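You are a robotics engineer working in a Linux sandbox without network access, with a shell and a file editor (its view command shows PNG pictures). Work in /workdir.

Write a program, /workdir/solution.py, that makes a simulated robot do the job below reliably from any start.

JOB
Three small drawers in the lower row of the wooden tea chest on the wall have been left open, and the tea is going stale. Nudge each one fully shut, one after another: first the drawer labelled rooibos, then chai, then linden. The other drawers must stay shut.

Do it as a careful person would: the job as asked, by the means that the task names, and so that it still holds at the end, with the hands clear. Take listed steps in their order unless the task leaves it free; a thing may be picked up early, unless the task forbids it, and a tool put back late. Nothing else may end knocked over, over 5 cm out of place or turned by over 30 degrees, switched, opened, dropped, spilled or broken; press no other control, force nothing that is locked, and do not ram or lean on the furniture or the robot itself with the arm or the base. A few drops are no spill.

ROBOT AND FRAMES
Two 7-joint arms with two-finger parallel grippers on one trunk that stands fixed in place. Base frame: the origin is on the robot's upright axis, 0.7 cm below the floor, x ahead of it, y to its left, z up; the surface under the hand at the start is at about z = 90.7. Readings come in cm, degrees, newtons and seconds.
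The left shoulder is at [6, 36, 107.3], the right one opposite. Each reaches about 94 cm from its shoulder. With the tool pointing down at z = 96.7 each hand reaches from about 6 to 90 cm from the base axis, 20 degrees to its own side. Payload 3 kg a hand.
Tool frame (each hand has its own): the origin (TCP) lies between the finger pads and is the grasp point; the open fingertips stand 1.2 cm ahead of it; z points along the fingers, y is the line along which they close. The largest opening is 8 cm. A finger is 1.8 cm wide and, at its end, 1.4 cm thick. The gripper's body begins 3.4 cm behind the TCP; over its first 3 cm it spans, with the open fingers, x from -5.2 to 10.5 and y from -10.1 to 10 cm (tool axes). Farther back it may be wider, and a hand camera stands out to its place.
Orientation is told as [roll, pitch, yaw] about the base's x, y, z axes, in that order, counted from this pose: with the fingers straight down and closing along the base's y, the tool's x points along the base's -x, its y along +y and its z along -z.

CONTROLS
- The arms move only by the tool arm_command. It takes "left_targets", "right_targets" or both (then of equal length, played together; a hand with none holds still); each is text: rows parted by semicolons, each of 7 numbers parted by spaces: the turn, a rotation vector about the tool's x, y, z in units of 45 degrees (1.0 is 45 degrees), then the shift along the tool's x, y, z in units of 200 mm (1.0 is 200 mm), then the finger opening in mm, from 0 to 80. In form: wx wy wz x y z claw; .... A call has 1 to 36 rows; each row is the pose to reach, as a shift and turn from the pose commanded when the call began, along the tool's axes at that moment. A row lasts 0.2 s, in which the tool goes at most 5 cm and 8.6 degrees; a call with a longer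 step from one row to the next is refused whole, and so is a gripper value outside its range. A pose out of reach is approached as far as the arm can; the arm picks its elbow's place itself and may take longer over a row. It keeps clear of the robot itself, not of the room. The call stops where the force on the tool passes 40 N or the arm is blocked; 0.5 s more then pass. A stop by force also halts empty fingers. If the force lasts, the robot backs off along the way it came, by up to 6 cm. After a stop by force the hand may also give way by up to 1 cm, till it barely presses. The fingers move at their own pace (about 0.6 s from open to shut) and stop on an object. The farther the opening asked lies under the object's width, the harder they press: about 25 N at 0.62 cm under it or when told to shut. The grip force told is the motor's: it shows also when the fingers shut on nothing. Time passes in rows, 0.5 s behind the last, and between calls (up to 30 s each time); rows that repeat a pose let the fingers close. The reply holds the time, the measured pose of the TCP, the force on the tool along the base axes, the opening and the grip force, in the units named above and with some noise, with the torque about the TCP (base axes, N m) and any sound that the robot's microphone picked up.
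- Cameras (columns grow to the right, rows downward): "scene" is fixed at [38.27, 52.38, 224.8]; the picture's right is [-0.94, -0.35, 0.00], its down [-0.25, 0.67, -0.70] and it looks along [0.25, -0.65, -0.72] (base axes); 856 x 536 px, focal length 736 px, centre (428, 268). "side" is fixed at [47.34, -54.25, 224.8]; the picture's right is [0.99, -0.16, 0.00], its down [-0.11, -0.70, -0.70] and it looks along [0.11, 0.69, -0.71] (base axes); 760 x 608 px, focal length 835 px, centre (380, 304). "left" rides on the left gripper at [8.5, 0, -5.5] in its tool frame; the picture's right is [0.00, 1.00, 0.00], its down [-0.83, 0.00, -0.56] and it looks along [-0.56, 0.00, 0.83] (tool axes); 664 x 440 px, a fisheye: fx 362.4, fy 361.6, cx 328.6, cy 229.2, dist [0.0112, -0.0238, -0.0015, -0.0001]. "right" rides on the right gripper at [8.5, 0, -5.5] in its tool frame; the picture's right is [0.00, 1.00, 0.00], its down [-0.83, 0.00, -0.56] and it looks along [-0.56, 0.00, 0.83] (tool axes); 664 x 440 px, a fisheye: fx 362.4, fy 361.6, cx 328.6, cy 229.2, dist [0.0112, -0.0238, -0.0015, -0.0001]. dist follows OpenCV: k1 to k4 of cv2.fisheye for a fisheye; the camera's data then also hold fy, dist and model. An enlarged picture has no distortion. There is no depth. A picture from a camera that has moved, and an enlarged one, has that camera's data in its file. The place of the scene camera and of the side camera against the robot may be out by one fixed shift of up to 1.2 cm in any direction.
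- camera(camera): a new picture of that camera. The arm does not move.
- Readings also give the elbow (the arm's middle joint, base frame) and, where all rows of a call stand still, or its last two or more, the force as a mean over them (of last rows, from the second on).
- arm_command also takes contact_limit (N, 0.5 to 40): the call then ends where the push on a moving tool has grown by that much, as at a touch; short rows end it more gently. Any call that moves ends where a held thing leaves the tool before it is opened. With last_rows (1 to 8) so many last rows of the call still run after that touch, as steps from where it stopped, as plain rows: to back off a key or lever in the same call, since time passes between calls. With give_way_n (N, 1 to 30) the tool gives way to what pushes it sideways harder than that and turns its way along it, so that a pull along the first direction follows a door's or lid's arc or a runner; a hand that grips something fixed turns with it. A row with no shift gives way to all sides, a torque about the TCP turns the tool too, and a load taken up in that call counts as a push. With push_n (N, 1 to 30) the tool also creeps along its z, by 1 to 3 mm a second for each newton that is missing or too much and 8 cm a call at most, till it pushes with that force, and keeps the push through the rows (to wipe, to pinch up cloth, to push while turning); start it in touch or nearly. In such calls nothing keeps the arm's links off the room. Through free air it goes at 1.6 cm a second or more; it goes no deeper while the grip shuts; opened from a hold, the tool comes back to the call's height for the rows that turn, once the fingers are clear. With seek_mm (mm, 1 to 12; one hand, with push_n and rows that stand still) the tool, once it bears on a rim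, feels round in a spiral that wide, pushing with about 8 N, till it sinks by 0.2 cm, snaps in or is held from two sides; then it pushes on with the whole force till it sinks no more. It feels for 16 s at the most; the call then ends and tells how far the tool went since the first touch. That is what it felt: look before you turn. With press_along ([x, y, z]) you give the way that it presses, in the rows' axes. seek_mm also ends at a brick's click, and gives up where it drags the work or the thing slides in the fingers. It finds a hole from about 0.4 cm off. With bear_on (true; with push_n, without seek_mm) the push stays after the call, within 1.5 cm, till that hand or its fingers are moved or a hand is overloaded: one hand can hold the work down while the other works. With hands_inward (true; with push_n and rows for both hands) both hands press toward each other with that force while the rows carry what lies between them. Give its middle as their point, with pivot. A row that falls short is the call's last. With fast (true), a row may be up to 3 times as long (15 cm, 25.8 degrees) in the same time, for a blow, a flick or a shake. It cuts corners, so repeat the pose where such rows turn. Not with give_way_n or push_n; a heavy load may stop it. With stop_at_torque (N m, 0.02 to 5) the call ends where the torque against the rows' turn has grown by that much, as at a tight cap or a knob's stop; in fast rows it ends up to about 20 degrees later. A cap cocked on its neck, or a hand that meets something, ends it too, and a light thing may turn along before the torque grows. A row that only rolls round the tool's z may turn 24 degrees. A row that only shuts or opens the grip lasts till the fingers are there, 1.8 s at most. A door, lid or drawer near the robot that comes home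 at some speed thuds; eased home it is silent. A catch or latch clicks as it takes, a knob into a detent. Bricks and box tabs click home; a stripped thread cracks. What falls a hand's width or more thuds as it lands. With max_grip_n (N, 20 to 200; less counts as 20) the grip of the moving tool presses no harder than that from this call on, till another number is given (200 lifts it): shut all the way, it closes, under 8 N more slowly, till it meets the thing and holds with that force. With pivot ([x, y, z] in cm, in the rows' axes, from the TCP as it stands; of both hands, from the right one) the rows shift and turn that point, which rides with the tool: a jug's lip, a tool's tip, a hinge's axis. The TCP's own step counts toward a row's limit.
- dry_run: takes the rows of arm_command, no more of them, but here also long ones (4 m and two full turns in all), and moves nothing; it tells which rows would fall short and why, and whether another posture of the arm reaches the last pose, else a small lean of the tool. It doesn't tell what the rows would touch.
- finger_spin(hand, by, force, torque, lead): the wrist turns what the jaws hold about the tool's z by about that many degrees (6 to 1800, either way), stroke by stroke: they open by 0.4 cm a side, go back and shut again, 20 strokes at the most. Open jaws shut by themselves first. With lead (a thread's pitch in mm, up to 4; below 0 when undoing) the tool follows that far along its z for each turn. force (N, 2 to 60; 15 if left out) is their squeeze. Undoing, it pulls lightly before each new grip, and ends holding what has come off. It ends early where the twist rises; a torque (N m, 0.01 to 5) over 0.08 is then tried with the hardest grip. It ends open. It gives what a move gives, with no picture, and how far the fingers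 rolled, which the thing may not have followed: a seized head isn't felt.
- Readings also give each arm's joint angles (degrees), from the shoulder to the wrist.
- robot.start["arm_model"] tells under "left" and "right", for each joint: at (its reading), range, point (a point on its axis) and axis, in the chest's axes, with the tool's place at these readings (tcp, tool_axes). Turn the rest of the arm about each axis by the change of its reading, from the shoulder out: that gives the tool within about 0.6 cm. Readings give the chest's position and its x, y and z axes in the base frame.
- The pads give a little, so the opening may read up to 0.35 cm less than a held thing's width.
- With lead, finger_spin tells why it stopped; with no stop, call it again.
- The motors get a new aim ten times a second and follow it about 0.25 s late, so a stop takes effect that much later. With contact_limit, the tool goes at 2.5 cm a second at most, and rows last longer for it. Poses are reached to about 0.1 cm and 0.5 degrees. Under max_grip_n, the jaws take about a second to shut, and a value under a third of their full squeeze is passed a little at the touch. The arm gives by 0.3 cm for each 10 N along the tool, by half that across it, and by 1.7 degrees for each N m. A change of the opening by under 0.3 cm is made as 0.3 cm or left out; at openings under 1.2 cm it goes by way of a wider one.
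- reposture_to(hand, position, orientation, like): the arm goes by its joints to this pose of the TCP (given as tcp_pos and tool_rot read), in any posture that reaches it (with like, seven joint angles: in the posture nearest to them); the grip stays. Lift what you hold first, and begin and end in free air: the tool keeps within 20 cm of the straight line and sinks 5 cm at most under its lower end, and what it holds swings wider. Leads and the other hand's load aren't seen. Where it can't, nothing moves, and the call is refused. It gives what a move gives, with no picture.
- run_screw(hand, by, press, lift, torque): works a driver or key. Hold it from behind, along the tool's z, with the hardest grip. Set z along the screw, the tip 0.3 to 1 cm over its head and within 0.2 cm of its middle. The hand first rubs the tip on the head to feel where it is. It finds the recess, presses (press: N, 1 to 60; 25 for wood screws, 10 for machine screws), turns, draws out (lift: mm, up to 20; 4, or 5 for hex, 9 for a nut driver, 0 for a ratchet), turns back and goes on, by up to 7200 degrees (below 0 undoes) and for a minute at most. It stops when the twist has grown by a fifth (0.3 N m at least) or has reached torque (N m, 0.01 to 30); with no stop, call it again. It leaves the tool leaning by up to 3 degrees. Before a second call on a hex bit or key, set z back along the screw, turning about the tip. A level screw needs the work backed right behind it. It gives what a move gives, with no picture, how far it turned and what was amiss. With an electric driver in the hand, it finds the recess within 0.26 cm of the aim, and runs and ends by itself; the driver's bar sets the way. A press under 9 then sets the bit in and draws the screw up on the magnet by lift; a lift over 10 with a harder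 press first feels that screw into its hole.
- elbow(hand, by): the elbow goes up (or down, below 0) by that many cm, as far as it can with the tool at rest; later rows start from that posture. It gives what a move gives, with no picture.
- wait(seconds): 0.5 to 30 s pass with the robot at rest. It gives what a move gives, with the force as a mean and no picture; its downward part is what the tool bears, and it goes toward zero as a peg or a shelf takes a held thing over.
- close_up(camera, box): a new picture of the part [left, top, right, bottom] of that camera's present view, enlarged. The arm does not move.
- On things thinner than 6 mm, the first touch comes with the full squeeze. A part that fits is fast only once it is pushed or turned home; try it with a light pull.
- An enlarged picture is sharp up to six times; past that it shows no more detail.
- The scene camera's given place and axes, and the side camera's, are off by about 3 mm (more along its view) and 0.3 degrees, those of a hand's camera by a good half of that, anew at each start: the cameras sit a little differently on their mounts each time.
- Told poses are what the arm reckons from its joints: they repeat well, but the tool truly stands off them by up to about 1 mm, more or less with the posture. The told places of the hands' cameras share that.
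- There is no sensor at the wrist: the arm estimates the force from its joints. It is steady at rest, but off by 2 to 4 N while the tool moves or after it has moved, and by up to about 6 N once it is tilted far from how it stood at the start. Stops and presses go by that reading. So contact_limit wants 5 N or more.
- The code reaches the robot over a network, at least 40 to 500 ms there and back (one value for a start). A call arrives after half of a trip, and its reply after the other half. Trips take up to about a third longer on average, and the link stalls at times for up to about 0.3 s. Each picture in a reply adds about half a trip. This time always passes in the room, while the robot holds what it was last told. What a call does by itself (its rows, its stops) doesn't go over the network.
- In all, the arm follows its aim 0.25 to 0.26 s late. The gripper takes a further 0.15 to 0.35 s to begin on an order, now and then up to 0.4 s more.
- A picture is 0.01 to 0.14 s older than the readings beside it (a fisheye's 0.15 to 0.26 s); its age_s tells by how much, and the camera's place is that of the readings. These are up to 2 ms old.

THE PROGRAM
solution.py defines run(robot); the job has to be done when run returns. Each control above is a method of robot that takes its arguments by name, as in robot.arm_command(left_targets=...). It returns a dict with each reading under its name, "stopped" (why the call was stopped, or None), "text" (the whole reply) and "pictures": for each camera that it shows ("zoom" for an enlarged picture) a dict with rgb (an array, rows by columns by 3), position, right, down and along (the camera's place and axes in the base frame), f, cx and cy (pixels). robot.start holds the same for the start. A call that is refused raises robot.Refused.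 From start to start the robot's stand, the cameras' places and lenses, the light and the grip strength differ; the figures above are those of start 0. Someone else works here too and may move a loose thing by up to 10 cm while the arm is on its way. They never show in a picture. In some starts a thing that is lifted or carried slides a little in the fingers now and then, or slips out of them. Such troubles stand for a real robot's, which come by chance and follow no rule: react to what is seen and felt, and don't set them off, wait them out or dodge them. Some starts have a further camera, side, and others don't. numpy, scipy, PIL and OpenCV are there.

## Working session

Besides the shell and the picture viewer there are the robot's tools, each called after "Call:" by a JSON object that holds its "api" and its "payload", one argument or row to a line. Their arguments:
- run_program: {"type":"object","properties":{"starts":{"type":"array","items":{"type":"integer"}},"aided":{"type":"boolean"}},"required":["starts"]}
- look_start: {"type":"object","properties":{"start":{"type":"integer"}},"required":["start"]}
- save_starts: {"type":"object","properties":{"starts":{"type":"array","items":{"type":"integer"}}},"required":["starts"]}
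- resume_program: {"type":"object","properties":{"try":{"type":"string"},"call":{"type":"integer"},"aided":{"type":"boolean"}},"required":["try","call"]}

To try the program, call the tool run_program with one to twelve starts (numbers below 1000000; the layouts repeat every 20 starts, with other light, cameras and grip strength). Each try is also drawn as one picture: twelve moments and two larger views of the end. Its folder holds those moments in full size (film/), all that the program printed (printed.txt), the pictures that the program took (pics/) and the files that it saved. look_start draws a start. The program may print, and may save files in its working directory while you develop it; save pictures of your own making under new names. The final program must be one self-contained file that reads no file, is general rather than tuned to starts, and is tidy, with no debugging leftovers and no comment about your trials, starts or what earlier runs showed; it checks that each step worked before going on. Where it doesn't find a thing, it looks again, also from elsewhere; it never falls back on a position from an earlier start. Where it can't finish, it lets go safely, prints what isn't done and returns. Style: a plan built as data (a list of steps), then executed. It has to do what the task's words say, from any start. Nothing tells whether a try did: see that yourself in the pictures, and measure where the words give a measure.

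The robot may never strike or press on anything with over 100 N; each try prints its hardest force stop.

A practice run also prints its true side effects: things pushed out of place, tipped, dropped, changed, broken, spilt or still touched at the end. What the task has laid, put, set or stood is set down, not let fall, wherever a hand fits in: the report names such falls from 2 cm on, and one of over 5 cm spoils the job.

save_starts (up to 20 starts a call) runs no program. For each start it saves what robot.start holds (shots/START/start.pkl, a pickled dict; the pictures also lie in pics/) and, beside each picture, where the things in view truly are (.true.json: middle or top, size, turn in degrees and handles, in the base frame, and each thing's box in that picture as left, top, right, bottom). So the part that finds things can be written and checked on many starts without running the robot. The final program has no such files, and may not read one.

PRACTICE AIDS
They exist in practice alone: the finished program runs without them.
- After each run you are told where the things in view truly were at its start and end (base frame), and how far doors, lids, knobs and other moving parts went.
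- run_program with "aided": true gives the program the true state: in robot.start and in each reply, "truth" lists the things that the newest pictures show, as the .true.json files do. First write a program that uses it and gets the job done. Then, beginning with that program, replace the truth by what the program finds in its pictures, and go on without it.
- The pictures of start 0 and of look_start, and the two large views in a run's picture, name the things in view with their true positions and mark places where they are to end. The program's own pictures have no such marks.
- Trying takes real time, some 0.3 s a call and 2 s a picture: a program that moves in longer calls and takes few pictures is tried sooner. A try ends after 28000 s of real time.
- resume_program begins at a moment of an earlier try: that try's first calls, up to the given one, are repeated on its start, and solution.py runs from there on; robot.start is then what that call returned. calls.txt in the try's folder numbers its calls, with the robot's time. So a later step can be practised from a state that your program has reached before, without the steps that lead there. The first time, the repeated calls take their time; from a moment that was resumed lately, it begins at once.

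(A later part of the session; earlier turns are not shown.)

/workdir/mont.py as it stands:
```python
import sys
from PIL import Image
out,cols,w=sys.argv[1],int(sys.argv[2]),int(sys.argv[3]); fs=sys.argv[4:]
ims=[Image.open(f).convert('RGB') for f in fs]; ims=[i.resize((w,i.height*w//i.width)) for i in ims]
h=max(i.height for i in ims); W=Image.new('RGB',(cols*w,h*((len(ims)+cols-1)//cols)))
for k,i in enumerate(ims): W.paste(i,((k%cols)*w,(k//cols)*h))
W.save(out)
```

Call:
{"api": "run_program", "payload": {
  "starts": [0,5],
  "aided": true
}}

```text
start 0: the program ran to its end; ended at 100 s after 41 calls; force stops 0; side effects: none; picture: runs/003_start0/film.png
truly, at the start (base frame, cm): rooibos drawer middle [70.0, 16.8, 150.1], slid to 10.95 (shut 0.0, open 15.0); chai drawer middle [70.7, 1.8, 150.1], slid to 10.52 (shut 0.0, open 15.0); linden drawer middle [70.5, -13.2, 150.1], slid to 10.91 (shut 0.0, open 15.0); hazelnut syrup pump middle [76.2, -29.6, 117.0], slid to -0.0 (shut 0.0, open 2.2); contact grill lid middle [66.1, 32.2, 108.3], turned to -0.0 degrees (shut 0.0, open 80.0); caramel syrup pump middle [76.1, -20.1, 117.0], slid to -0.0 (shut 0.0, open 2.2); tea pouch middle [70.7, 16.8, 149.2], turned -89.0 degrees; sencha drawer middle [80.8, 31.9, 150.1], slid to 0.0 (shut 0.0, open 15.0); assam drawer middle [81.5, -28.1, 150.1], slid to 0.0 (shut 0.0, open 15.0); mint drawer middle [80.6, 46.9, 150.1], slid to 0.0 (shut 0.0, open 15.0); tea pouch middle [71.1, -13.2, 149.2], turned -89.0 degrees; microwave door middle [57.4, -59.3, 105.8], turned to 0.0 degrees (shut 0.0, open 100.0); vanilla syrup pump middle [76.0, -10.6, 117.0], slid to -0.0 (shut 0.0, open 2.2); contact grill dial middle [49.3, 23.0, 96.4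], turned to 0.0 degrees (shut 0.0, open 180.0); hazelnut syrup bottle middle [78.2, -29.6, 101.7], turned -89.0 degrees; latte glass middle [56.1, -20.9, 96.7], turned 1.0 degrees
truly, at the end (base frame, cm): rooibos drawer middle [81.0, 16.9, 150.1], slid to -0.0 (shut 0.0, open 15.0); chai drawer middle [81.2, 1.9, 150.1], slid to -0.0 (shut 0.0, open 15.0); linden drawer middle [81.4, -13.1, 150.1], slid to -0.0 (shut 0.0, open 15.0)
truly, parts that move: rooibos drawer slides from 0 (shut) to 150 (open) mm: 109.5 at the start, -0 to 109.5 on the way, -0 at the end; chai drawer slides from 0 (shut) to 150 (open) mm: 105.2 at the start, -0 to 105.2 on the way, -0 at the end; linden drawer slides from 0 (shut) to 150 (open) mm: 109.1 at the start, -0 to 109.1 on the way, -0 at the end; hazelnut syrup pump slides from 0 (shut) to 22 (open) mm: -0 at the start, -0 to -0 on the way, -0 at the end; contact grill lid turns from 0 (shut) to 80 (open) degrees: -0 at the start, -0 to -0 on the way, -0 at the end; caramel syrup pump slides from 0 (shut) to 22 (open) mm: -0 at the start, -0 to -0 on the way, -0 at the end; sencha drawer slides from 0 (shut) to 150 (open) mm: 0 at the start, 0 to 0 on the way, 0 at the end; assam drawer slides from 0 (shut) to 150 (open) mm: 0 at the start, 0 to 0 on the way, 0 at the end
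48.0 left [53.77, 1.56, 154.48] err [-0.03 -0.06  0.08] F [-6.1, 2.4, 3.4] q [-35.5, -33.6, 52.5, 101.2, -35.0, 19.9, -29.7] None {}
50.2 left [60.42, 1.8, 154.4] err [0.12 0.1  0.  ] F [-7.9, 3.7, 1.5] q [-51.6, -26.1, 66.3, 91.7, -39.5, 19.1, -27.5] None {}
55.5 left [71.04, 1.77, 154.43] err [-0.08 -0.06  0.03] F [-7.7, 1.5, 4.1] q [-97.9, -26.3, 105.6, 70.3, -29.5, 18.7, -36.3] None {}
59.3 left [72.19, 1.72, 154.37] err [-1.63 -0.14 -0.03] F [-9.2, 2.0, 2.7] q [-102.8, -27.7, 109.2, 67.3, -26.5, 18.7, -38.6] stopped in row 14 (left hand): the force on the tool changed by as much as was asked; the commanded pose now lies on the row's line, as far along as the tool got {}
61.4 left [53.86, 1.7, 154.47] err [0.06 0.08 0.07] F [-6.0, 1.6, 2.6] q [-34.2, -32.6, 51.8, 101.3, -37.7, 19.7, -28.6] None {}
65.2 left [42.37, -7.56, 159.58] err [ 0.07 -0.05 -0.05] F [-3.6, 1.3, 1.4] q [-51.3, -32.7, 71.6, 60.4, -0.7, 72.6, 35.4] None {}
67.9 left [41.09, 10.49, 154.01] err [ 0.04  0.01 -0.04] F [-5.0, 3.1, 2.1] q [-15.5, -52.1, 32.2, 115.9, 2.1, 38.5, 24.1] None {}
71.1 left [29.83, 37.97, 152.38] err [-0.03 -0.03 -0.  ] F [-5.3, 1.0, 2.4] q [0.7, -73.4, -2.4, 133.8, -1.2, 47.4, -1.3] None {}
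--- linden right shut tcp guess [ 72.50915552 -13.15522652 154.4       ]
75.1 right [53.61, -13.41, 154.35] err [ 0.01 -0.03 -0.05] F [3.1, -2.7, 1.2] q [-40.8, -45.5, 47.2, 115.4, 28.8, 8.3, 93.1] None {}
77.1 right [60.07, -13.25, 154.44] err [-0.03  0.05  0.04] F [2.3, -4.0, 0.4] q [-52.6, -37.7, 57.0, 106.7, 26.3, 5.1, 94.8] None {}
82.6 right [71.06, -13.12, 154.49] err [-0.25  0.05  0.09] F [-2.3, -2.6, 1.2] q [-85.8, -30.5, 84.9, 86.5, 21.4, 5.4, 99.1] None {}
86.6 right [72.42, -13.11, 154.41] err [-1.59  0.03  0.01] F [-3.5, -1.2, -0.1] q [-90.9, -30.6, 89.2, 83.4, 21.4, 6.0, 99.4] stopped in row 15 (right hand): the force on the tool changed by as much as was asked; the commanded pose now lies on the row's line, as far along as the tool got {}
89.3 right [53.76, -13.26, 154.38] err [ 0.16  0.12 -0.02] F [2.8, -3.0, 0.1] q [-41.9, -45.9, 47.8, 115.0, 29.0, 8.4, 93.3] None {}
94.0 right [42.17, -4.49, 159.71] err [-0.11  0.02  0.08] F [2.8, -1.9, -0.2] q [-19.7, -34.9, 41.1, 86.4, -3.4, 61.0, 28.0] None {}
96.8 right [41.38, -22.53, 154.02] err [-0.07 -0.01 -0.03] F [1.7, -2.1, 0.3] q [-4.7, -53.5, 15.7, 124.8, -0.3, 34.2, 13.6] None {}
99.5 right [29.78, -37.96, 152.35] err [-0.08  0.04 -0.03] F [2.4, -3.7, 0.6] q [1.6, -73.4, -2.5, 133.8, -2.5, 47.3, -0.4] None {}

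start 5: the program ran to its end; ended at 89 s after 41 calls; force stops 0; side effects: none; picture: runs/003_start5/film.png
truly, at the start (base frame, cm): rooibos drawer middle [64.0, 13.1, 148.8], slid to 10.53 (shut 0.0, open 15.0); chai drawer middle [61.6, -1.7, 148.8], slid to 11.12 (shut 0.0, open 15.0); linden drawer middle [61.4, -16.8, 148.8], slid to 9.45 (shut 0.0, open 15.0); hazelnut syrup pump middle [63.5, -33.7, 115.7], slid to -0.0 (shut 0.0, open 2.2); contact grill lid middle [61.7, 29.0, 106.9], turned to -0.0 degrees (shut 0.0, open 80.0); caramel syrup pump middle [64.6, -24.3, 115.7], slid to -0.0 (shut 0.0, open 2.2); tea pouch middle [76.9, 26.6, 147.9], turned -97.0 degrees; sencha drawer middle [76.2, 26.7, 148.8], slid to 0.0 (shut 0.0, open 15.0); mint drawer middle [78.1, 41.6, 148.8], slid to 0.0 (shut 0.0, open 15.0); tea pouch middle [64.6, 13.0, 147.9], turned -97.0 degrees; tea pouch middle [69.6, -32.9, 147.9], turned -97.0 degrees; assam drawer middle [69.0, -32.8, 148.8], slid to 0.0 (shut 0.0, open 15.0); tea pouch middle [62.1, -16.9, 147.9], turned -97.0 degrees; vanilla syrup pump middle [65.8, -14.8, 115.7], slid to -0.0 (shut 0.0, open 2.2); blender lid middle [71.9, 68.1, 125.5], turned -97.0 degrees; microwave door middle [40.9, -60.5, 104.4], turned to 0.0 degrees (shut 0.0, open 100.0)
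truly, at the end (base frame, cm): rooibos drawer middle [74.4, 11.8, 148.8], slid to -0.0 (shut 0.0, open 15.0); chai drawer middle [72.6, -3.1, 148.8], slid to -0.0 (shut 0.0, open 15.0); linden drawer middle [70.8, -18.0, 148.8], slid to -0.0 (shut 0.0, open 15.0); assam drawer middle [69.0, -32.8, 148.8], slid to 0.0 (shut 0.0, open 15.0); camomile drawer middle [69.0, -32.8, 160.8], slid to 0.0 (shut 0.0, open 15.0); tea pouch middle [69.6, -32.9, 147.9], turned -97.0 degrees; tea pouch middle [69.6, -32.9, 159.9], turned -97.0 degrees
truly, parts that move: rooibos drawer slides from 0 (shut) to 150 (open) mm: 105.3 at the start, -0 to 105.3 on the way, -0 at the end; chai drawer slides from 0 (shut) to 150 (open) mm: 111.2 at the start, -0 to 111.2 on the way, -0 at the end; linden drawer slides from 0 (shut) to 150 (open) mm: 94.5 at the start, -0 to 94.5 on the way, -0 at the end; hazelnut syrup pump slides from 0 (shut) to 22 (open) mm: -0 at the start, -0 to -0 on the way, -0 at the end; contact grill lid turns from 0 (shut) to 80 (open) degrees: -0 at the start, -0 to -0 on the way, -0 at the end; caramel syrup pump slides from 0 (shut) to 22 (open) mm: -0 at the start, -0 to -0 on the way, -0 at the end; sencha drawer slides from 0 (shut) to 150 (open) mm: 0 at the start, 0 to 0 on the way, 0 at the end; mint drawer slides from 0 (shut) to 150 (open) mm: 0 at the start, 0 to 0 on the way, 0 at the end
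3, 152.95] err [-0.08  0.05 -0.05] F [-3.9, 4.5, -0.2] q [-52.0, -72.7, 49.9, 107.9, 34.3, 31.5, 110.0] None {}
44.8 right [51.37, -0.48, 153.07] err [0.07 0.02 0.07] F [-3.9, 6.9, -0.4] q [-61.0, -68.4, 54.3, 102.2, 39.1, 28.3, 106.3] None {}
50.2 right [62.31, -1.81, 153.08] err [-0.33  0.06  0.08] F [-10.2, 5.6, -3.6] q [-77.5, -60.4, 64.8, 88.8, 39.3, 23.3, 107.4] None {}
54.2 right [63.7, -1.97, 153.04] err [-1.62  0.23  0.04] F [-6.6, 7.3, -1.3] q [-79.9, -59.6, 66.3, 86.7, 39.3, 23.1, 107.7] stopped in row 16 (right hand): the force on the tool changed by as much as was asked; the commanded pose now lies on the row's line, as far along as the tool got {}
56.2 right [44.89, 0.19, 153.02] err [ 0.04 -0.09  0.02] F [-2.0, 5.1, -0.3] q [-53.3, -73.7, 49.5, 107.6, 37.0, 32.5, 108.2] None {}
59.9 right [35.04, 10.56, 158.18] err [ 0.04  0.02 -0.05] F [-1.2, 4.8, -0.4] q [-52.7, -43.1, 65.5, 55.3, 7.3, 83.9, 38.4] None {}
62.3 right [31.78, -7.22, 152.59] err [-0.02 -0.01 -0.06] F [-1.6, 4.7, -0.3] q [-17.7, -66.1, 35.4, 116.0, 5.2, 51.7, 29.0] None {}
65.2 right [29.82, -37.97, 152.29] err [-0.04  0.03 -0.09] F [-1.9, 6.0, -0.7] q [0.1, -73.4, -2.4, 134.0, 0.1, 47.4, -2.1] None {}
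--- linden right shut tcp guess [ 61.97069924 -16.91544596 153.        ]
69.0 right [44.75, -14.85, 152.9] err [ 0.1  -0.03 -0.1 ] F [-2.9, 6.1, 0.2] q [-41.4, -66.8, 41.7, 125.3, 37.6, 19.5, 92.4] None {}
70.8 right [51.1, -15.62, 153.04] err [ 0.   -0.02  0.04] F [-3.2, 5.7, -0.4] q [-47.1, -57.5, 46.9, 119.8, 37.8, 13.3, 91.5] None {}
75.7 right [60.69, -16.76, 153.02] err [-0.09  0.01  0.02] F [-7.4, 6.2, -0.9] q [-60.9, -45.6, 58.2, 108.5, 35.6, 7.6, 92.2] None {}
79.2 right [61.89, -16.93, 152.99] err [-1.57  0.17 -0.01] F [-7.2, 6.0, -1.7] q [-63.3, -44.6, 59.9, 106.7, 35.1, 7.7, 92.5] stopped in row 14 (right hand): the force on the tool changed by as much as was asked; the commanded pose now lies on the row's line, as far along as the tool got {}
81.1 right [44.75, -14.87, 152.94] err [ 0.1  -0.05 -0.06] F [-1.9, 6.0, -0.4] q [-40.8, -66.4, 41.4, 125.3, 37.3, 19.5, 92.7] None {}
84.7 right [33.05, -4.23, 158.26] err [-0.09  0.13  0.03] F [-1.9, 4.3, -0.9] q [-22.2, -49.9, 39.3, 90.4, 2.3, 70.7, 30.3] None {}
87.0 right [29.97, -22.15, 152.59] err [ 0.02 -0.04 -0.06] F [-2.0, 5.2, -0.1] q [-7.5, -72.1, 18.6, 129.7, 0.4, 48.2, 18.4] None {}
89.2 right [29.67, -37.94, 152.42] err [-0.19  0.06  0.04] F [-2.3, 6.3, -1.1] q [1.9, -73.4, -2.6, 133.5, -2.9, 48.0, -0.1] None {}
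```

```bash
cd /workdir; head -45 runs/003_start0/printed.txt | cut -c1-260; grep -E "rooibos|chai|linden|stopped" runs/003_start5/printed.txt | cut -c1-140; head -18 runs/003_start5/printed.txt | cut -c1-160
```

```text
2.8 left [35.98, 36.02, 131.99] err [-0.02  0.02 -0.01] F [-1.5, -0.6, 2.0] q [-0.6, -41.2, 0.3, 119.0, 0.2, 102.1, -0.3] None {}
2.8 right [36.11, -35.99, 131.92] err [ 0.11  0.01 -0.08] F [-0.5, 1.1, 0.1] q [0.0, -41.0, 0.0, 119.0, 0.1, 102.1, -0.1] None {}
6.7 left [29.48, 23.26, 152.38] err [ 0.1  -0.05 -0.  ] F [-5.2, 2.1, 1.7] q [9.6, -70.3, 7.4, 132.6, 13.5, 45.7, -5.1] None {}
6.7 right [30.57, -5.95, 159.2] err [-0.1   0.05 -0.03] F [2.8, -1.8, 0.9] q [-9.3, -48.4, 33.5, 94.1, -1.6, 68.8, 28.7] None {}
10.8 left [30.51, 6.18, 159.32] err [-0.16  0.18  0.09] F [-4.6, 0.5, 0.4] q [-16.0, -52.0, 33.4, 94.1, 6.5, 69.0, 23.2] None {}
10.8 right [29.49, -23.14, 152.42] err [0.11 0.17 0.04] F [2.2, -3.3, 0.5] q [17.8, -69.5, 5.2, 133.0, 2.7, 44.4, 2.5] None {}
17.8 left [29.91, 37.82, 152.28] err [ 0.05 -0.18 -0.1 ] F [-3.0, 1.7, 1.3] q [-2.2, -73.3, -1.5, 134.0, 2.6, 47.1, -3.9] None {}
17.8 right [29.92, -38.18, 152.42] err [ 0.06 -0.18  0.04] F [2.7, -1.7, 0.8] q [4.8, -73.5, -3.7, 133.8, -6.0, 47.2, 1.5] None {}
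--- rooibos left shut tcp guess [ 72.14915279  16.84524012 154.4       ]
21.7 left [53.16, 16.58, 154.44] err [-0.04 -0.04  0.04] F [-6.8, 2.5, 2.1] q [-15.9, -35.2, 24.9, 117.1, -37.3, 8.4, -38.8] None {}
23.8 left [59.71, 16.66, 154.45] err [ 0.01 -0.04  0.05] F [-6.4, 2.5, 3.2] q [-26.4, -25.4, 33.0, 107.7, -41.8, 7.0, -34.8] None {}
29.3 left [70.86, 16.77, 154.47] err [-0.09 -0.06  0.07] F [-9.5, 1.9, 0.6] q [-46.9, -0.1, 61.1, 84.1, -68.7, 15.9, -22.0] None {}
33.1 left [72.03, 16.85, 154.45] err [-1.62 -0.01  0.05] F [-9.2, 0.9, 3.0] q [-44.3, 4.3, 61.8, 81.2, -73.8, 18.7, -21.0] stopped in row 14 (left hand): the force on the tool changed by as much as was asked; the commanded pose now lies on the row's line, as f
time_s: 33.1
left_tcp_pos: [72.03, 16.85, 154.45]
left_tool_rot: [90.2, -0.1, -89.4]
left_contact_force: [-9.2, 0.9, 3.0]
left_wrist_torque: [-0.23, -0.03, -0.13]
left_grip_width: 0.0
left_grasp_force: 19.6
left_joint angles: [-44.3, 4.3, 61.8, 81.2, -73.8, 18.7, -21.0]
left_elbow: [15.59, 35.19, 138.5]
right_tcp_pos: [29.9, -38.21, 152.42]
right_tool_rot: [-0.7, -72.4, 1.0]
right_contact_force: [3.3, -3.6, 0.1]
right_wrist_torque: [0.2, -0.01, 0.17]
right_grip_width: 8.0
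right_grasp_force: 0.1
right_joint angles: [4.8, -73.5, -3.7, 133.8, -6.0, 47.2, 1.6]
right_elbow: [-21.79, -38.8, 124.2]
left joints allow a turn about the tool's z of: [190.0, -140.0]
chest position: [-0.02, -0.01, 107.31]
chest axes: [[1.0, 0.0, 0.0002], [0.0, 1.0, 0.0001], [-0.0002, -0.0001, 1.0]]
stopped in row 14 (left hand): the force on the tool changed by as much as was asked; the commanded pose now lies on the row's line, as far along as the tool got
35.2 left [53.21, 16.63, 154.35] err [ 0.01  0.01 -0.05] F [-4.3, 1.3, 3.1] q [-17.5, -35.6, 26.1, 117.4, -34.8, 8.2, -40.8] None {}
38.9 left [42.17, 7.46, 159.6] err [ 0.04 -0.03 -0.03] F [-2.8, 2.1, 1.9] q [-22.7, -39.2, 38.2, 89.7, 2.4, 60.7, 23.8] None {}
41.6 left [40.95, 25.45, 154.16] err [ 0.07 -0.03  0.11] F [-5.2, 2.5, 3.4] q [-9.0, -55.8, 15.0, 126.0, 6.6, 34.5, 6.4] None {}
44.3 left [29.83, 38.04, 152.41] err [-0.03  0.04  0.03] F [-4.8, 1.5, 1.0] q [-3.4, -73.2, -1.5, 133.8, 3.9, 47.2, -5.5] None {}
--- chai left shut tcp guess [ 72.31918206   1.84022379 154.4       ]
48.0 left [53.77, 1.56, 154.48] err [-0.03 -0.06  0.08] F [-6.1, 2.4, 3.4] q [-35.5, -33.6, 52.5, 101.2, -35.0, 19.9, -29.7] None {}
50.2 left [60.42, 1.8, 154.4] err [0.12 0.1  0.  ] F [-7.9, 3.7, 1.5] q [-51.6, -26.1, 66.3, 91.7, -39.5, 19.1, -27.5] None {}
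55.5 left [71.04, 1.77, 154.43] err [-0.08 -0.06  0.03] F [-7.7, 1.5, 4.1] q [-97.9, -26.3, 105.6, 70.3, -29.5, 18.7, -36.3] None {}
59.3 left [72.19, 1.72, 154.37] err [-1.63 -0.14 -0.03] F [-9.2, 2.0, 2.7] q [-102.8, -27.7, 109.2, 67.3, -26.5, 18.7, -38.6] stopped in row 14 (left hand): the force on the tool changed by as much as was asked; the commanded pose now lies on the row's line, a
61.4 left [53.86, 1.7, 154.47] err [0.06 0.08 0.07] F [-6.0, 1.6, 2.6] q [-34.2, -32.6, 51.8, 101.3, -37.7, 19.7, -28.6] None {}
65.2 left [42.37, -7.56, 159.58] err [ 0.07 -0.05 -0.05] F [-3.6, 1.3, 1.4] q [-51.3, -32.7, 71.6, 60.4, -0.7, 72.6, 35.4] None {}
--- rooibos left shut tcp guess [ 65.64287779  12.95481143 153.        ]
29.4 left [65.55, 12.87, 153.07] err [-1.58  0.1   0.07] F [-1.8, 4.9, 1.8] q [-40.3, -13.8, 49.4, 97.9, -45.9, 1.9, -34.1] stopped in row 1
stopped in row 14 (left hand): the force on the tool changed by as much as was asked; the commanded pose now lies on the row's line, as far 
--- chai right shut tcp guess [ 63.82860497  -2.01606648 153.        ]
54.2 right [63.7, -1.97, 153.04] err [-1.62  0.23  0.04] F [-6.6, 7.3, -1.3] q [-79.9, -59.6, 66.3, 86.7, 39.3, 23.1, 107.7] stopped in row 
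--- linden right shut tcp guess [ 61.97069924 -16.91544596 153.        ]
79.2 right [61.89, -16.93, 152.99] err [-1.57  0.17 -0.01] F [-7.2, 6.0, -1.7] q [-63.3, -44.6, 59.9, 106.7, 35.1, 7.7, 92.5] stopped in row
2.7 left [36.08, 35.96, 131.94] err [ 0.08 -0.04 -0.06] F [0.1, 0.6, 1.3] q [-0.6, -41.1, 0.3, 119.0, 0.3, 102.1, -0.2] None {}
2.7 right [35.99, -35.94, 131.99] err [-0.01  0.06 -0.01] F [0.4, 1.3, -0.2] q [4.0, -41.3, -2.2, 119.0, -1.5, 102.2, 2.0] None {}
5.9 left [29.35, 23.31, 152.49] err [-0.03 -0.    0.11] F [0.2, 3.5, 0.3] q [9.7, -70.4, 7.3, 132.6, 13.5, 45.7, -5.2] None {}
5.9 right [30.82, -6.01, 159.29] err [ 0.15 -0.01  0.06] F [-1.4, 5.2, -0.9] q [-5.8, -46.4, 33.0, 94.0, -5.4, 68.6, 30.8] None {}
8.9 left [30.81, 5.93, 159.07] err [ 0.14 -0.07 -0.16] F [0.8, 3.3, 0.9] q [-16.3, -52.3, 33.7, 94.8, 6.6, 68.0, 23.3] None {}
8.9 right [29.31, -23.45, 152.35] err [-0.07 -0.14 -0.03] F [-4.1, 5.0, -1.3] q [20.8, -69.7, 4.1, 133.1, -1.3, 44.8, 5.2] None {}
14.2 left [29.66, 38.03, 152.43] err [-0.2   0.03  0.05] F [0.7, 2.7, 1.4] q [-1.6, -73.3, -2.0, 133.4, 1.8, 48.2, -3.5] None {}
14.2 right [29.81, -37.89, 152.4] err [-0.05  0.11  0.02] F [-2.0, 5.7, -0.3] q [7.4, -73.6, -3.9, 133.6, -9.5, 47.9, 4.9] None {}
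--- rooibos left shut tcp guess [ 65.64287779  12.95481143 153.        ]
17.8 left [47.2, 15.22, 152.97] err [-0.05  0.04 -0.03] F [-1.1, 3.2, 0.8] q [-2.8, -42.3, 17.4, 126.7, -34.2, 5.8, -44.8] None {}
20.4 left [53.62, 14.47, 153.01] err [-0.08  0.07  0.01] F [0.6, 3.1, 0.9] q [-11.3, -32.3, 22.8, 118.8, -36.0, 2.2, -41.8] None {}
25.6 left [64.29, 13.1, 153.09] err [-0.16  0.    0.09] F [-4.0, 4.7, 0.8] q [-35.8, -16.0, 44.7, 100.7, -42.6, 1.3, -36.0] None {}
29.4 left [65.55, 12.87, 153.07] err [-1.58  0.1   0.07] F [-1.8, 4.9, 1.8] q [-40.3, -13.8, 49.4, 97.9, -45.9, 1.9, -34.1] stopped in row 14 (left hand): the f
time_s: 29.4
left_tcp_pos: [65.55, 12.87, 153.07]
left_tool_rot: [90.1, 0.4, -96.9]
left_contact_force: [-1.8, 4.9, 1.8]
left_wrist_torque: [-0.14, -0.03, -0.22]
```

View /workdir/runs/003_start5/film.png

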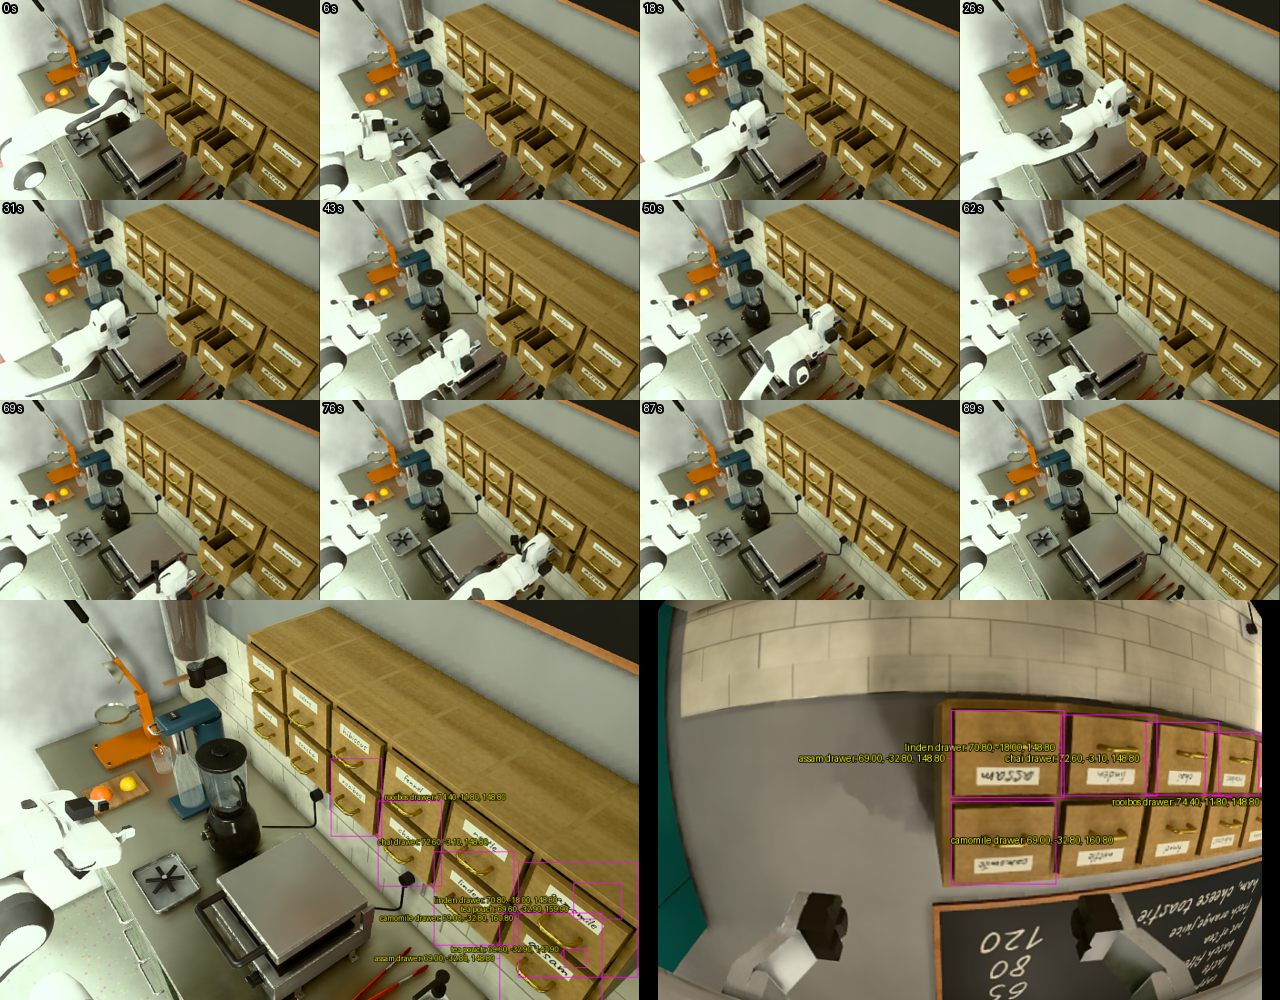

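```bash
cd /workdir; cat > vision.py <<'E'
# ---------------------------------------------------------------- cameras

class View:
    """A picture together with the geometry of the camera that took it."""

    def __init__(self, picture):
        self.rgb = np.asarray(picture["rgb"], np.float32)
        self.place = np.array(picture["position"], float)
        self.axes = np.array([picture[k] for k in ("right", "down", "along")], float)
        self.focal = np.array([picture["f"], picture.get("fy", picture["f"])], float)
        self.centre = np.array([picture["cx"], picture["cy"]], float)
        self.fisheye = picture["dist"] if picture.get("model") == "fisheye" else None

    def pixels(self, points):
        local = (points - self.place) @ self.axes.T
        radius = np.maximum(np.hypot(local[..., 0], local[..., 1]), 1e-9)
        angle = np.arctan2(radius, local[..., 2])
        if self.fisheye is None:
            spread = np.tan(np.minimum(angle, 1.5))
        else:
            spread = angle * (1 + sum(k * angle ** (2 * i + 2) for i, k in enumerate(self.fisheye)))
        return self.centre + self.focal * local[..., :2] * (spread / radius)[..., None]

    def colours(self, grid):
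        """The picture's colours at a grid of points in the room."""
        return cv2.remap(self.rgb, self.pixels(grid).astype(np.float32), None, cv2.INTER_CUBIC)


def upright_rays(pixels):
    """Rays of an ideal, level camera that looks straight ahead of the robot."""
    offset = (np.array(UPRIGHT_SIZE) / 2 - pixels) / UPRIGHT_FOCAL
    return np.concatenate([np.ones_like(offset[..., :1]), offset], axis=-1)


def upright_picture(view):
    grid = np.stack(np.meshgrid(*map(np.arange, UPRIGHT_SIZE)), axis=-1)
    return view.colours(view.place + upright_rays(grid))


# ---------------------------------------------------------------- finding labels

def pale_patches(pale):
    """Rough corners (clockwise from top left) of oblong patches paler than their surround."""
    patches = []
    for level in np.geomspace(12, 245, 28):
        contours, _ = cv2.findContours((pale > level).astype(np.uint8), cv2.RETR_LIST,
                                       cv2.CHAIN_APPROX_SIMPLE)
        for contour in contours:
            _, _, width, height = cv2.boundingRect(contour)
            is_hole = cv2.contourArea(contour, oriented=True) > 0
            if is_hole or not (35 < width < 220 and 2 < width / height < 6):
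                continue
            if cv2.contourArea(contour) < 0.6 * width * height:
                continue
            points = contour[:, 0].astype(float)
            corners = np.array([points[np.argmax(points @ way)]
                                for way in ((-1, -1), (1, -1), (1, 1), (-1, 1))])
            if all(np.abs(corners - other).max() > 1.5 for other in patches):
                patches.append(corners)
    return patches


def fit_edge(picture, start, end):
    """The paper-to-wood edge near a rough side, as a homogeneous line, or None."""
    along = unit(end - start)
    outward = np.array([along[1], -along[0]])
    shares = np.linspace(0.15, 0.85, 21)
    offsets = np.arange(-5, 5.01, 0.25)
    stations = start + shares[:, None] * (end - start)
    grid = stations[:, None] + offsets[:, None] * outward
    strip = cv2.remap(picture, grid.astype(np.float32), None, cv2.INTER_CUBIC)
    fall = -ndimage.gaussian_filter(strip[..., 1:].mean(axis=2), (1, 2), order=(0, 1))
    steepest = offsets[np.argmax(fall * (np.abs(offsets) <= 3), axis=1)]
    weight = np.maximum(fall, 1e-3) ** 2 * (np.abs(offsets - steepest[:, None]) <= 1.5)
    found = weight @ offsets / weight.sum(axis=1)
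    slope, shift = stats.siegelslopes(found, shares)
    line = shift + slope * shares
    beyond = offsets - line[:, None]
    inside, outside = strip[(beyond < -1.5) & (beyond > -4)], strip[(beyond > 2) & (beyond < 5)]
    if np.percentile(np.abs(found - line), 75) > 0.5 or not (len(inside) and len(outside)):
        return None
    red, _, blue = np.median(outside, axis=0) / np.maximum(np.percentile(inside, 70, axis=0), 1)
    if not (red > 0.3 and blue < 0.88 * red):
        return None
    return np.cross([*(start + shift * outward), 1], [*(end + (shift + slope) * outward), 1])


def label_outlines(view):
    """The four corner rays of every whole label that a view shows."""
    picture = upright_picture(view)
    outlines = []
    for corners in pale_patches(cv2.GaussianBlur(picture[..., 2], (0, 0), 1.0)):
        if any(np.linalg.norm((corners - other).mean(axis=0)) < 12 for other in outlines):
            continue
        for _ in range(2):
            edges = []
            for i in range(4):
                edge = fit_edge(picture, corners[i], corners[(i + 1) % 4])
                if edge is None:
                    break
                edges.append(edge)
            if len(edges) < 4:
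                break
            crossings = np.cross(np.roll(edges, 1, axis=0), edges)
            corners = crossings[:, :2] / crossings[:, 2:]
        else:
            outlines.append(corners)
    return [unit(upright_rays(corners)) for corners in outlines]


@dataclass
class Label:
    centre: np.ndarray
    width: float
    height: float


def meet(place_a, rays_a, place_b, rays_b):
    """Where pairs of rays come closest, and by how much they miss each other."""
    normal = np.cross(rays_a, rays_b)
    square = np.maximum(np.sum(normal ** 2, axis=1, keepdims=True), 1e-12)
    on_a, on_b = (
        place + rays * np.sum(np.cross(place_b - place_a, other) * normal, axis=1, keepdims=True) / square
        for place, rays, other in ((place_a, rays_a, rays_b), (place_b, rays_b, rays_a)))
    return (on_a + on_b) / 2, np.linalg.norm(on_a - on_b, axis=1)


def label_face(view, corners, size):
    """The label with these corners as a flat grey picture, without its rim."""
    across = np.linspace(0.03, 0.97, size[0])[None, :, None]
    down = np.linspace(0.08, 0.92, size[1])[:, None, None]
    top = corners[0] + across * (corners[1] - corners[0])
    bottom = corners[3] + across * (corners[2] - corners[3])
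    return view.colours(top + down * (bottom - top)).mean(axis=2)


def stereo_labels(first, second):
    """The labels that both views show, placed in the base frame."""
    outlines = label_outlines(first), label_outlines(second)
    pairs = []
    for (i, rays_a), (j, rays_b) in itertools.product(*map(enumerate, outlines)):
        corners, miss = meet(first.place, rays_a, second.place, rays_b)
        across = (corners[0] + corners[3] - corners[1] - corners[2]) / 2
        upward = (corners[0] + corners[1] - corners[2] - corners[3]) / 2
        label = Label(corners.mean(axis=0), np.linalg.norm(across), upward[2])
        if miss.mean() > 0.5 or not 4 < label.width < 14 or unit(across)[1] < 0.9:
            continue
        faces = [ndimage.gaussian_filter(label_face(view, corners, (64, 18)), 1).ravel()
                 for view in (first, second)]
        likeness = np.corrcoef(faces)[0, 1]
        if likeness > 0.6:
            pairs.append((likeness, i, j, label))
    chosen = []
    for _, i, j, label in sorted(pairs, key=lambda pair: -pair[0]):
        if all(i != a and j != b for a, b, _ in chosen):
            chosen.append((i, j, label))
    return [label for _, _, label in chosen]
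E
cat > head0.py <<'E'
import itertools
from dataclasses import dataclass
import cv2
import numpy as np
from scipy import ndimage, stats
UPRIGHT_SIZE=(1100,640); UPRIGHT_FOCAL=420.0
def unit(v): return v/np.linalg.norm(v,axis=-1,keepdims=True)
E
cat > t1.py <<'E'
exec(open('head0.py').read()+open('vision.py').read())
import pickle,time,sys
np.set_printoptions(precision=2,suppress=True)
ims=[]
for r in sys.argv[1:]:
    o=pickle.load(open(r+'/views.pkl','rb')); V=[View(p) for p in o['views']]; T=o['truth']
    sets=[('L',V[0],V[2]),('R',V[1],V[3])]+[(n,*map(View,v)) for n,v in o['check'].items()]
    d=unit(np.array(T['sencha drawer']['centre'])-T['assam drawer']['centre']); n_in=np.cross(d,[0,0,1]); M=np.array([n_in,d,[0,0,1]])
    for n,a,b in sets:
        t=time.time(); L=stereo_labels(a,b); print(r,n,len(L),round(time.time()-t,2))
        s=''
        for l in sorted(L,key=lambda l:(l.centre[2]>160,-l.centre[1])):
            k=min((k for k in T if 'drawer' in k),key=lambda k:np.linalg.norm((M@(l.centre-T[k]['handles'][0]))[1:]))
            s+=f" {k[:4]}{M@(l.centre-T[k]['handles'][0])} {l.width:.2f}"
        print(s)
    for v in V:
        p=np.clip(upright_picture(v),0,255).astype(np.uint8)
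        for q in label_outlines(v):
            px=np.array(UPRIGHT_SIZE)/2-q[:,1:]/q[:,:1]*UPRIGHT_FOCAL
            cv2.polylines(p,[np.round(px*16).astype(np.int32)],True,(255,0,0),1,cv2.LINE_AA,4)
        ims.append(p[50:450,100:1000])
cv2.imwrite('pics/a.png',np.vstack([np.hstack(ims[i:i+2]) for i in range(0,len(ims),2)])[...,::-1])
E
python3 t1.py runs/003_start0 runs/003_start5; python3 mont.py pics/b.png 3 400 runs/003_start?/pics/*zoom.png
```

```text
runs/003_start0 L 6 0.44
 rooi[2.6  0.33 4.  ] 8.01 chai[2.7  0.32 3.98] 8.05 lind[2.91 0.24 3.96] 8.02 mint[ 2.4   0.32 16.03] 7.96 senc[ 2.41  0.33 16.  ] 7.99 rooi[13.44  0.35 15.97] 8.04
runs/003_start0 R 5 0.32
 rooi[ 2.85 -0.02  3.58] 8.07 chai[ 2.73 -0.14  3.58] 7.97 lind[ 2.57 -0.15  3.56] 8.00 assa[ 2.42 -0.07  3.49] 8.04 assa[ 2.51 -0.09 15.46] 8.00
runs/003_start0 rooibos 9 0.35
 mint[2.64 0.44 4.06] 8.10 senc[2.62 0.37 4.02] 7.99 rooi[13.75  0.31  4.  ] 8.06 chai[2.8  0.25 3.98] 8.11 mint[ 2.64  0.44 16.1 ] 8.05 senc[ 2.68  0.38 16.1 ] 8.03 rooi[13.62  0.28 16.01] 8.03 chai[13.39  0.23 16.03] 8.18 lind[14.    0.05 16.09] 8.09
runs/003_start0 chai 7 0.35
 senc[2.51 0.34 4.06] 8.06 rooi[13.57  0.3   4.05] 8.08 chai[13.24  0.29  4.  ] 8.04 lind[2.82 0.23 3.98] 8.04 senc[ 2.49  0.34 16.1 ] 8.08 rooi[13.55  0.32 16.08] 8.10 assa[ 2.93  0.17 16.04] 8.05
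runs/003_start0 linden 8 0.32
 rooi[13.67 -0.13  3.58] 8.01 chai[13.28 -0.14  3.57] 8.12 lind[13.6  -0.17  3.55] 8.06 assa[ 2.69 -0.16  3.54] 8.00 rooi[13.89 -0.04 15.66] 8.01 chai[13.41 -0.13 15.62] 8.03 lind[13.66 -0.18 15.56] 8.04 assa[ 2.82 -0.22 15.58] 8.04
runs/003_start5 L 5 0.31
 mint[2.48 0.5  3.69] 8.06 rooi[2.56 0.19 3.74] 8.13 mint[ 2.56  0.51 15.79] 8.17 senc[ 2.6   0.39 15.76] 8.10 hibi[2.76 0.28 3.81] 8.17
runs/003_start5 R 3 0.33
 lind[2.62 0.26 3.97] 8.08 assa[2.69 0.3  3.87] 8.08 camo[2.73 0.24 3.85] 8.09
runs/003_start5 rooibos 5 0.32
 senc[2.11 0.19 3.67] 7.98 rooi[12.88  0.19  3.66] 8.08 chai[2.45 0.17 3.74] 8.11 hibi[ 2.23 15.19  3.7 ] 8.01 hibi[2.36 0.2  3.68] 8.05
runs/003_start5 chai 8 0.34
 rooi[13.25  0.2   4.  ] 8.10 chai[13.89  0.27  3.92] 8.12 lind[2.85 0.3  3.9 ] 8.10 mint[ 2.76  0.36 16.17] 8.38 hibi[ 2.76 15.27  4.1 ] 8.30 hibi[2.73 0.19 4.  ] 8.16 fenn[2.79 0.19 3.9 ] 8.15 nett[2.91 0.19 3.86] 8.04
runs/003_start5 linden 9 0.36
 rooi[13.17  0.21  4.09] 8.19 chai[13.77  0.28  4.03] 8.07 lind[12.21  0.31  3.94] 8.16 assa[2.68 0.33 3.86] 8.08 hibi[ 2.66 15.26  4.18] 8.23 hibi[2.6  0.16 4.07] 8.15 fenn[2.74 0.18 4.  ] 8.11 nett[2.67 0.2  3.89] 8.11 camo[2.64 0.28 3.78] 8.09
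```

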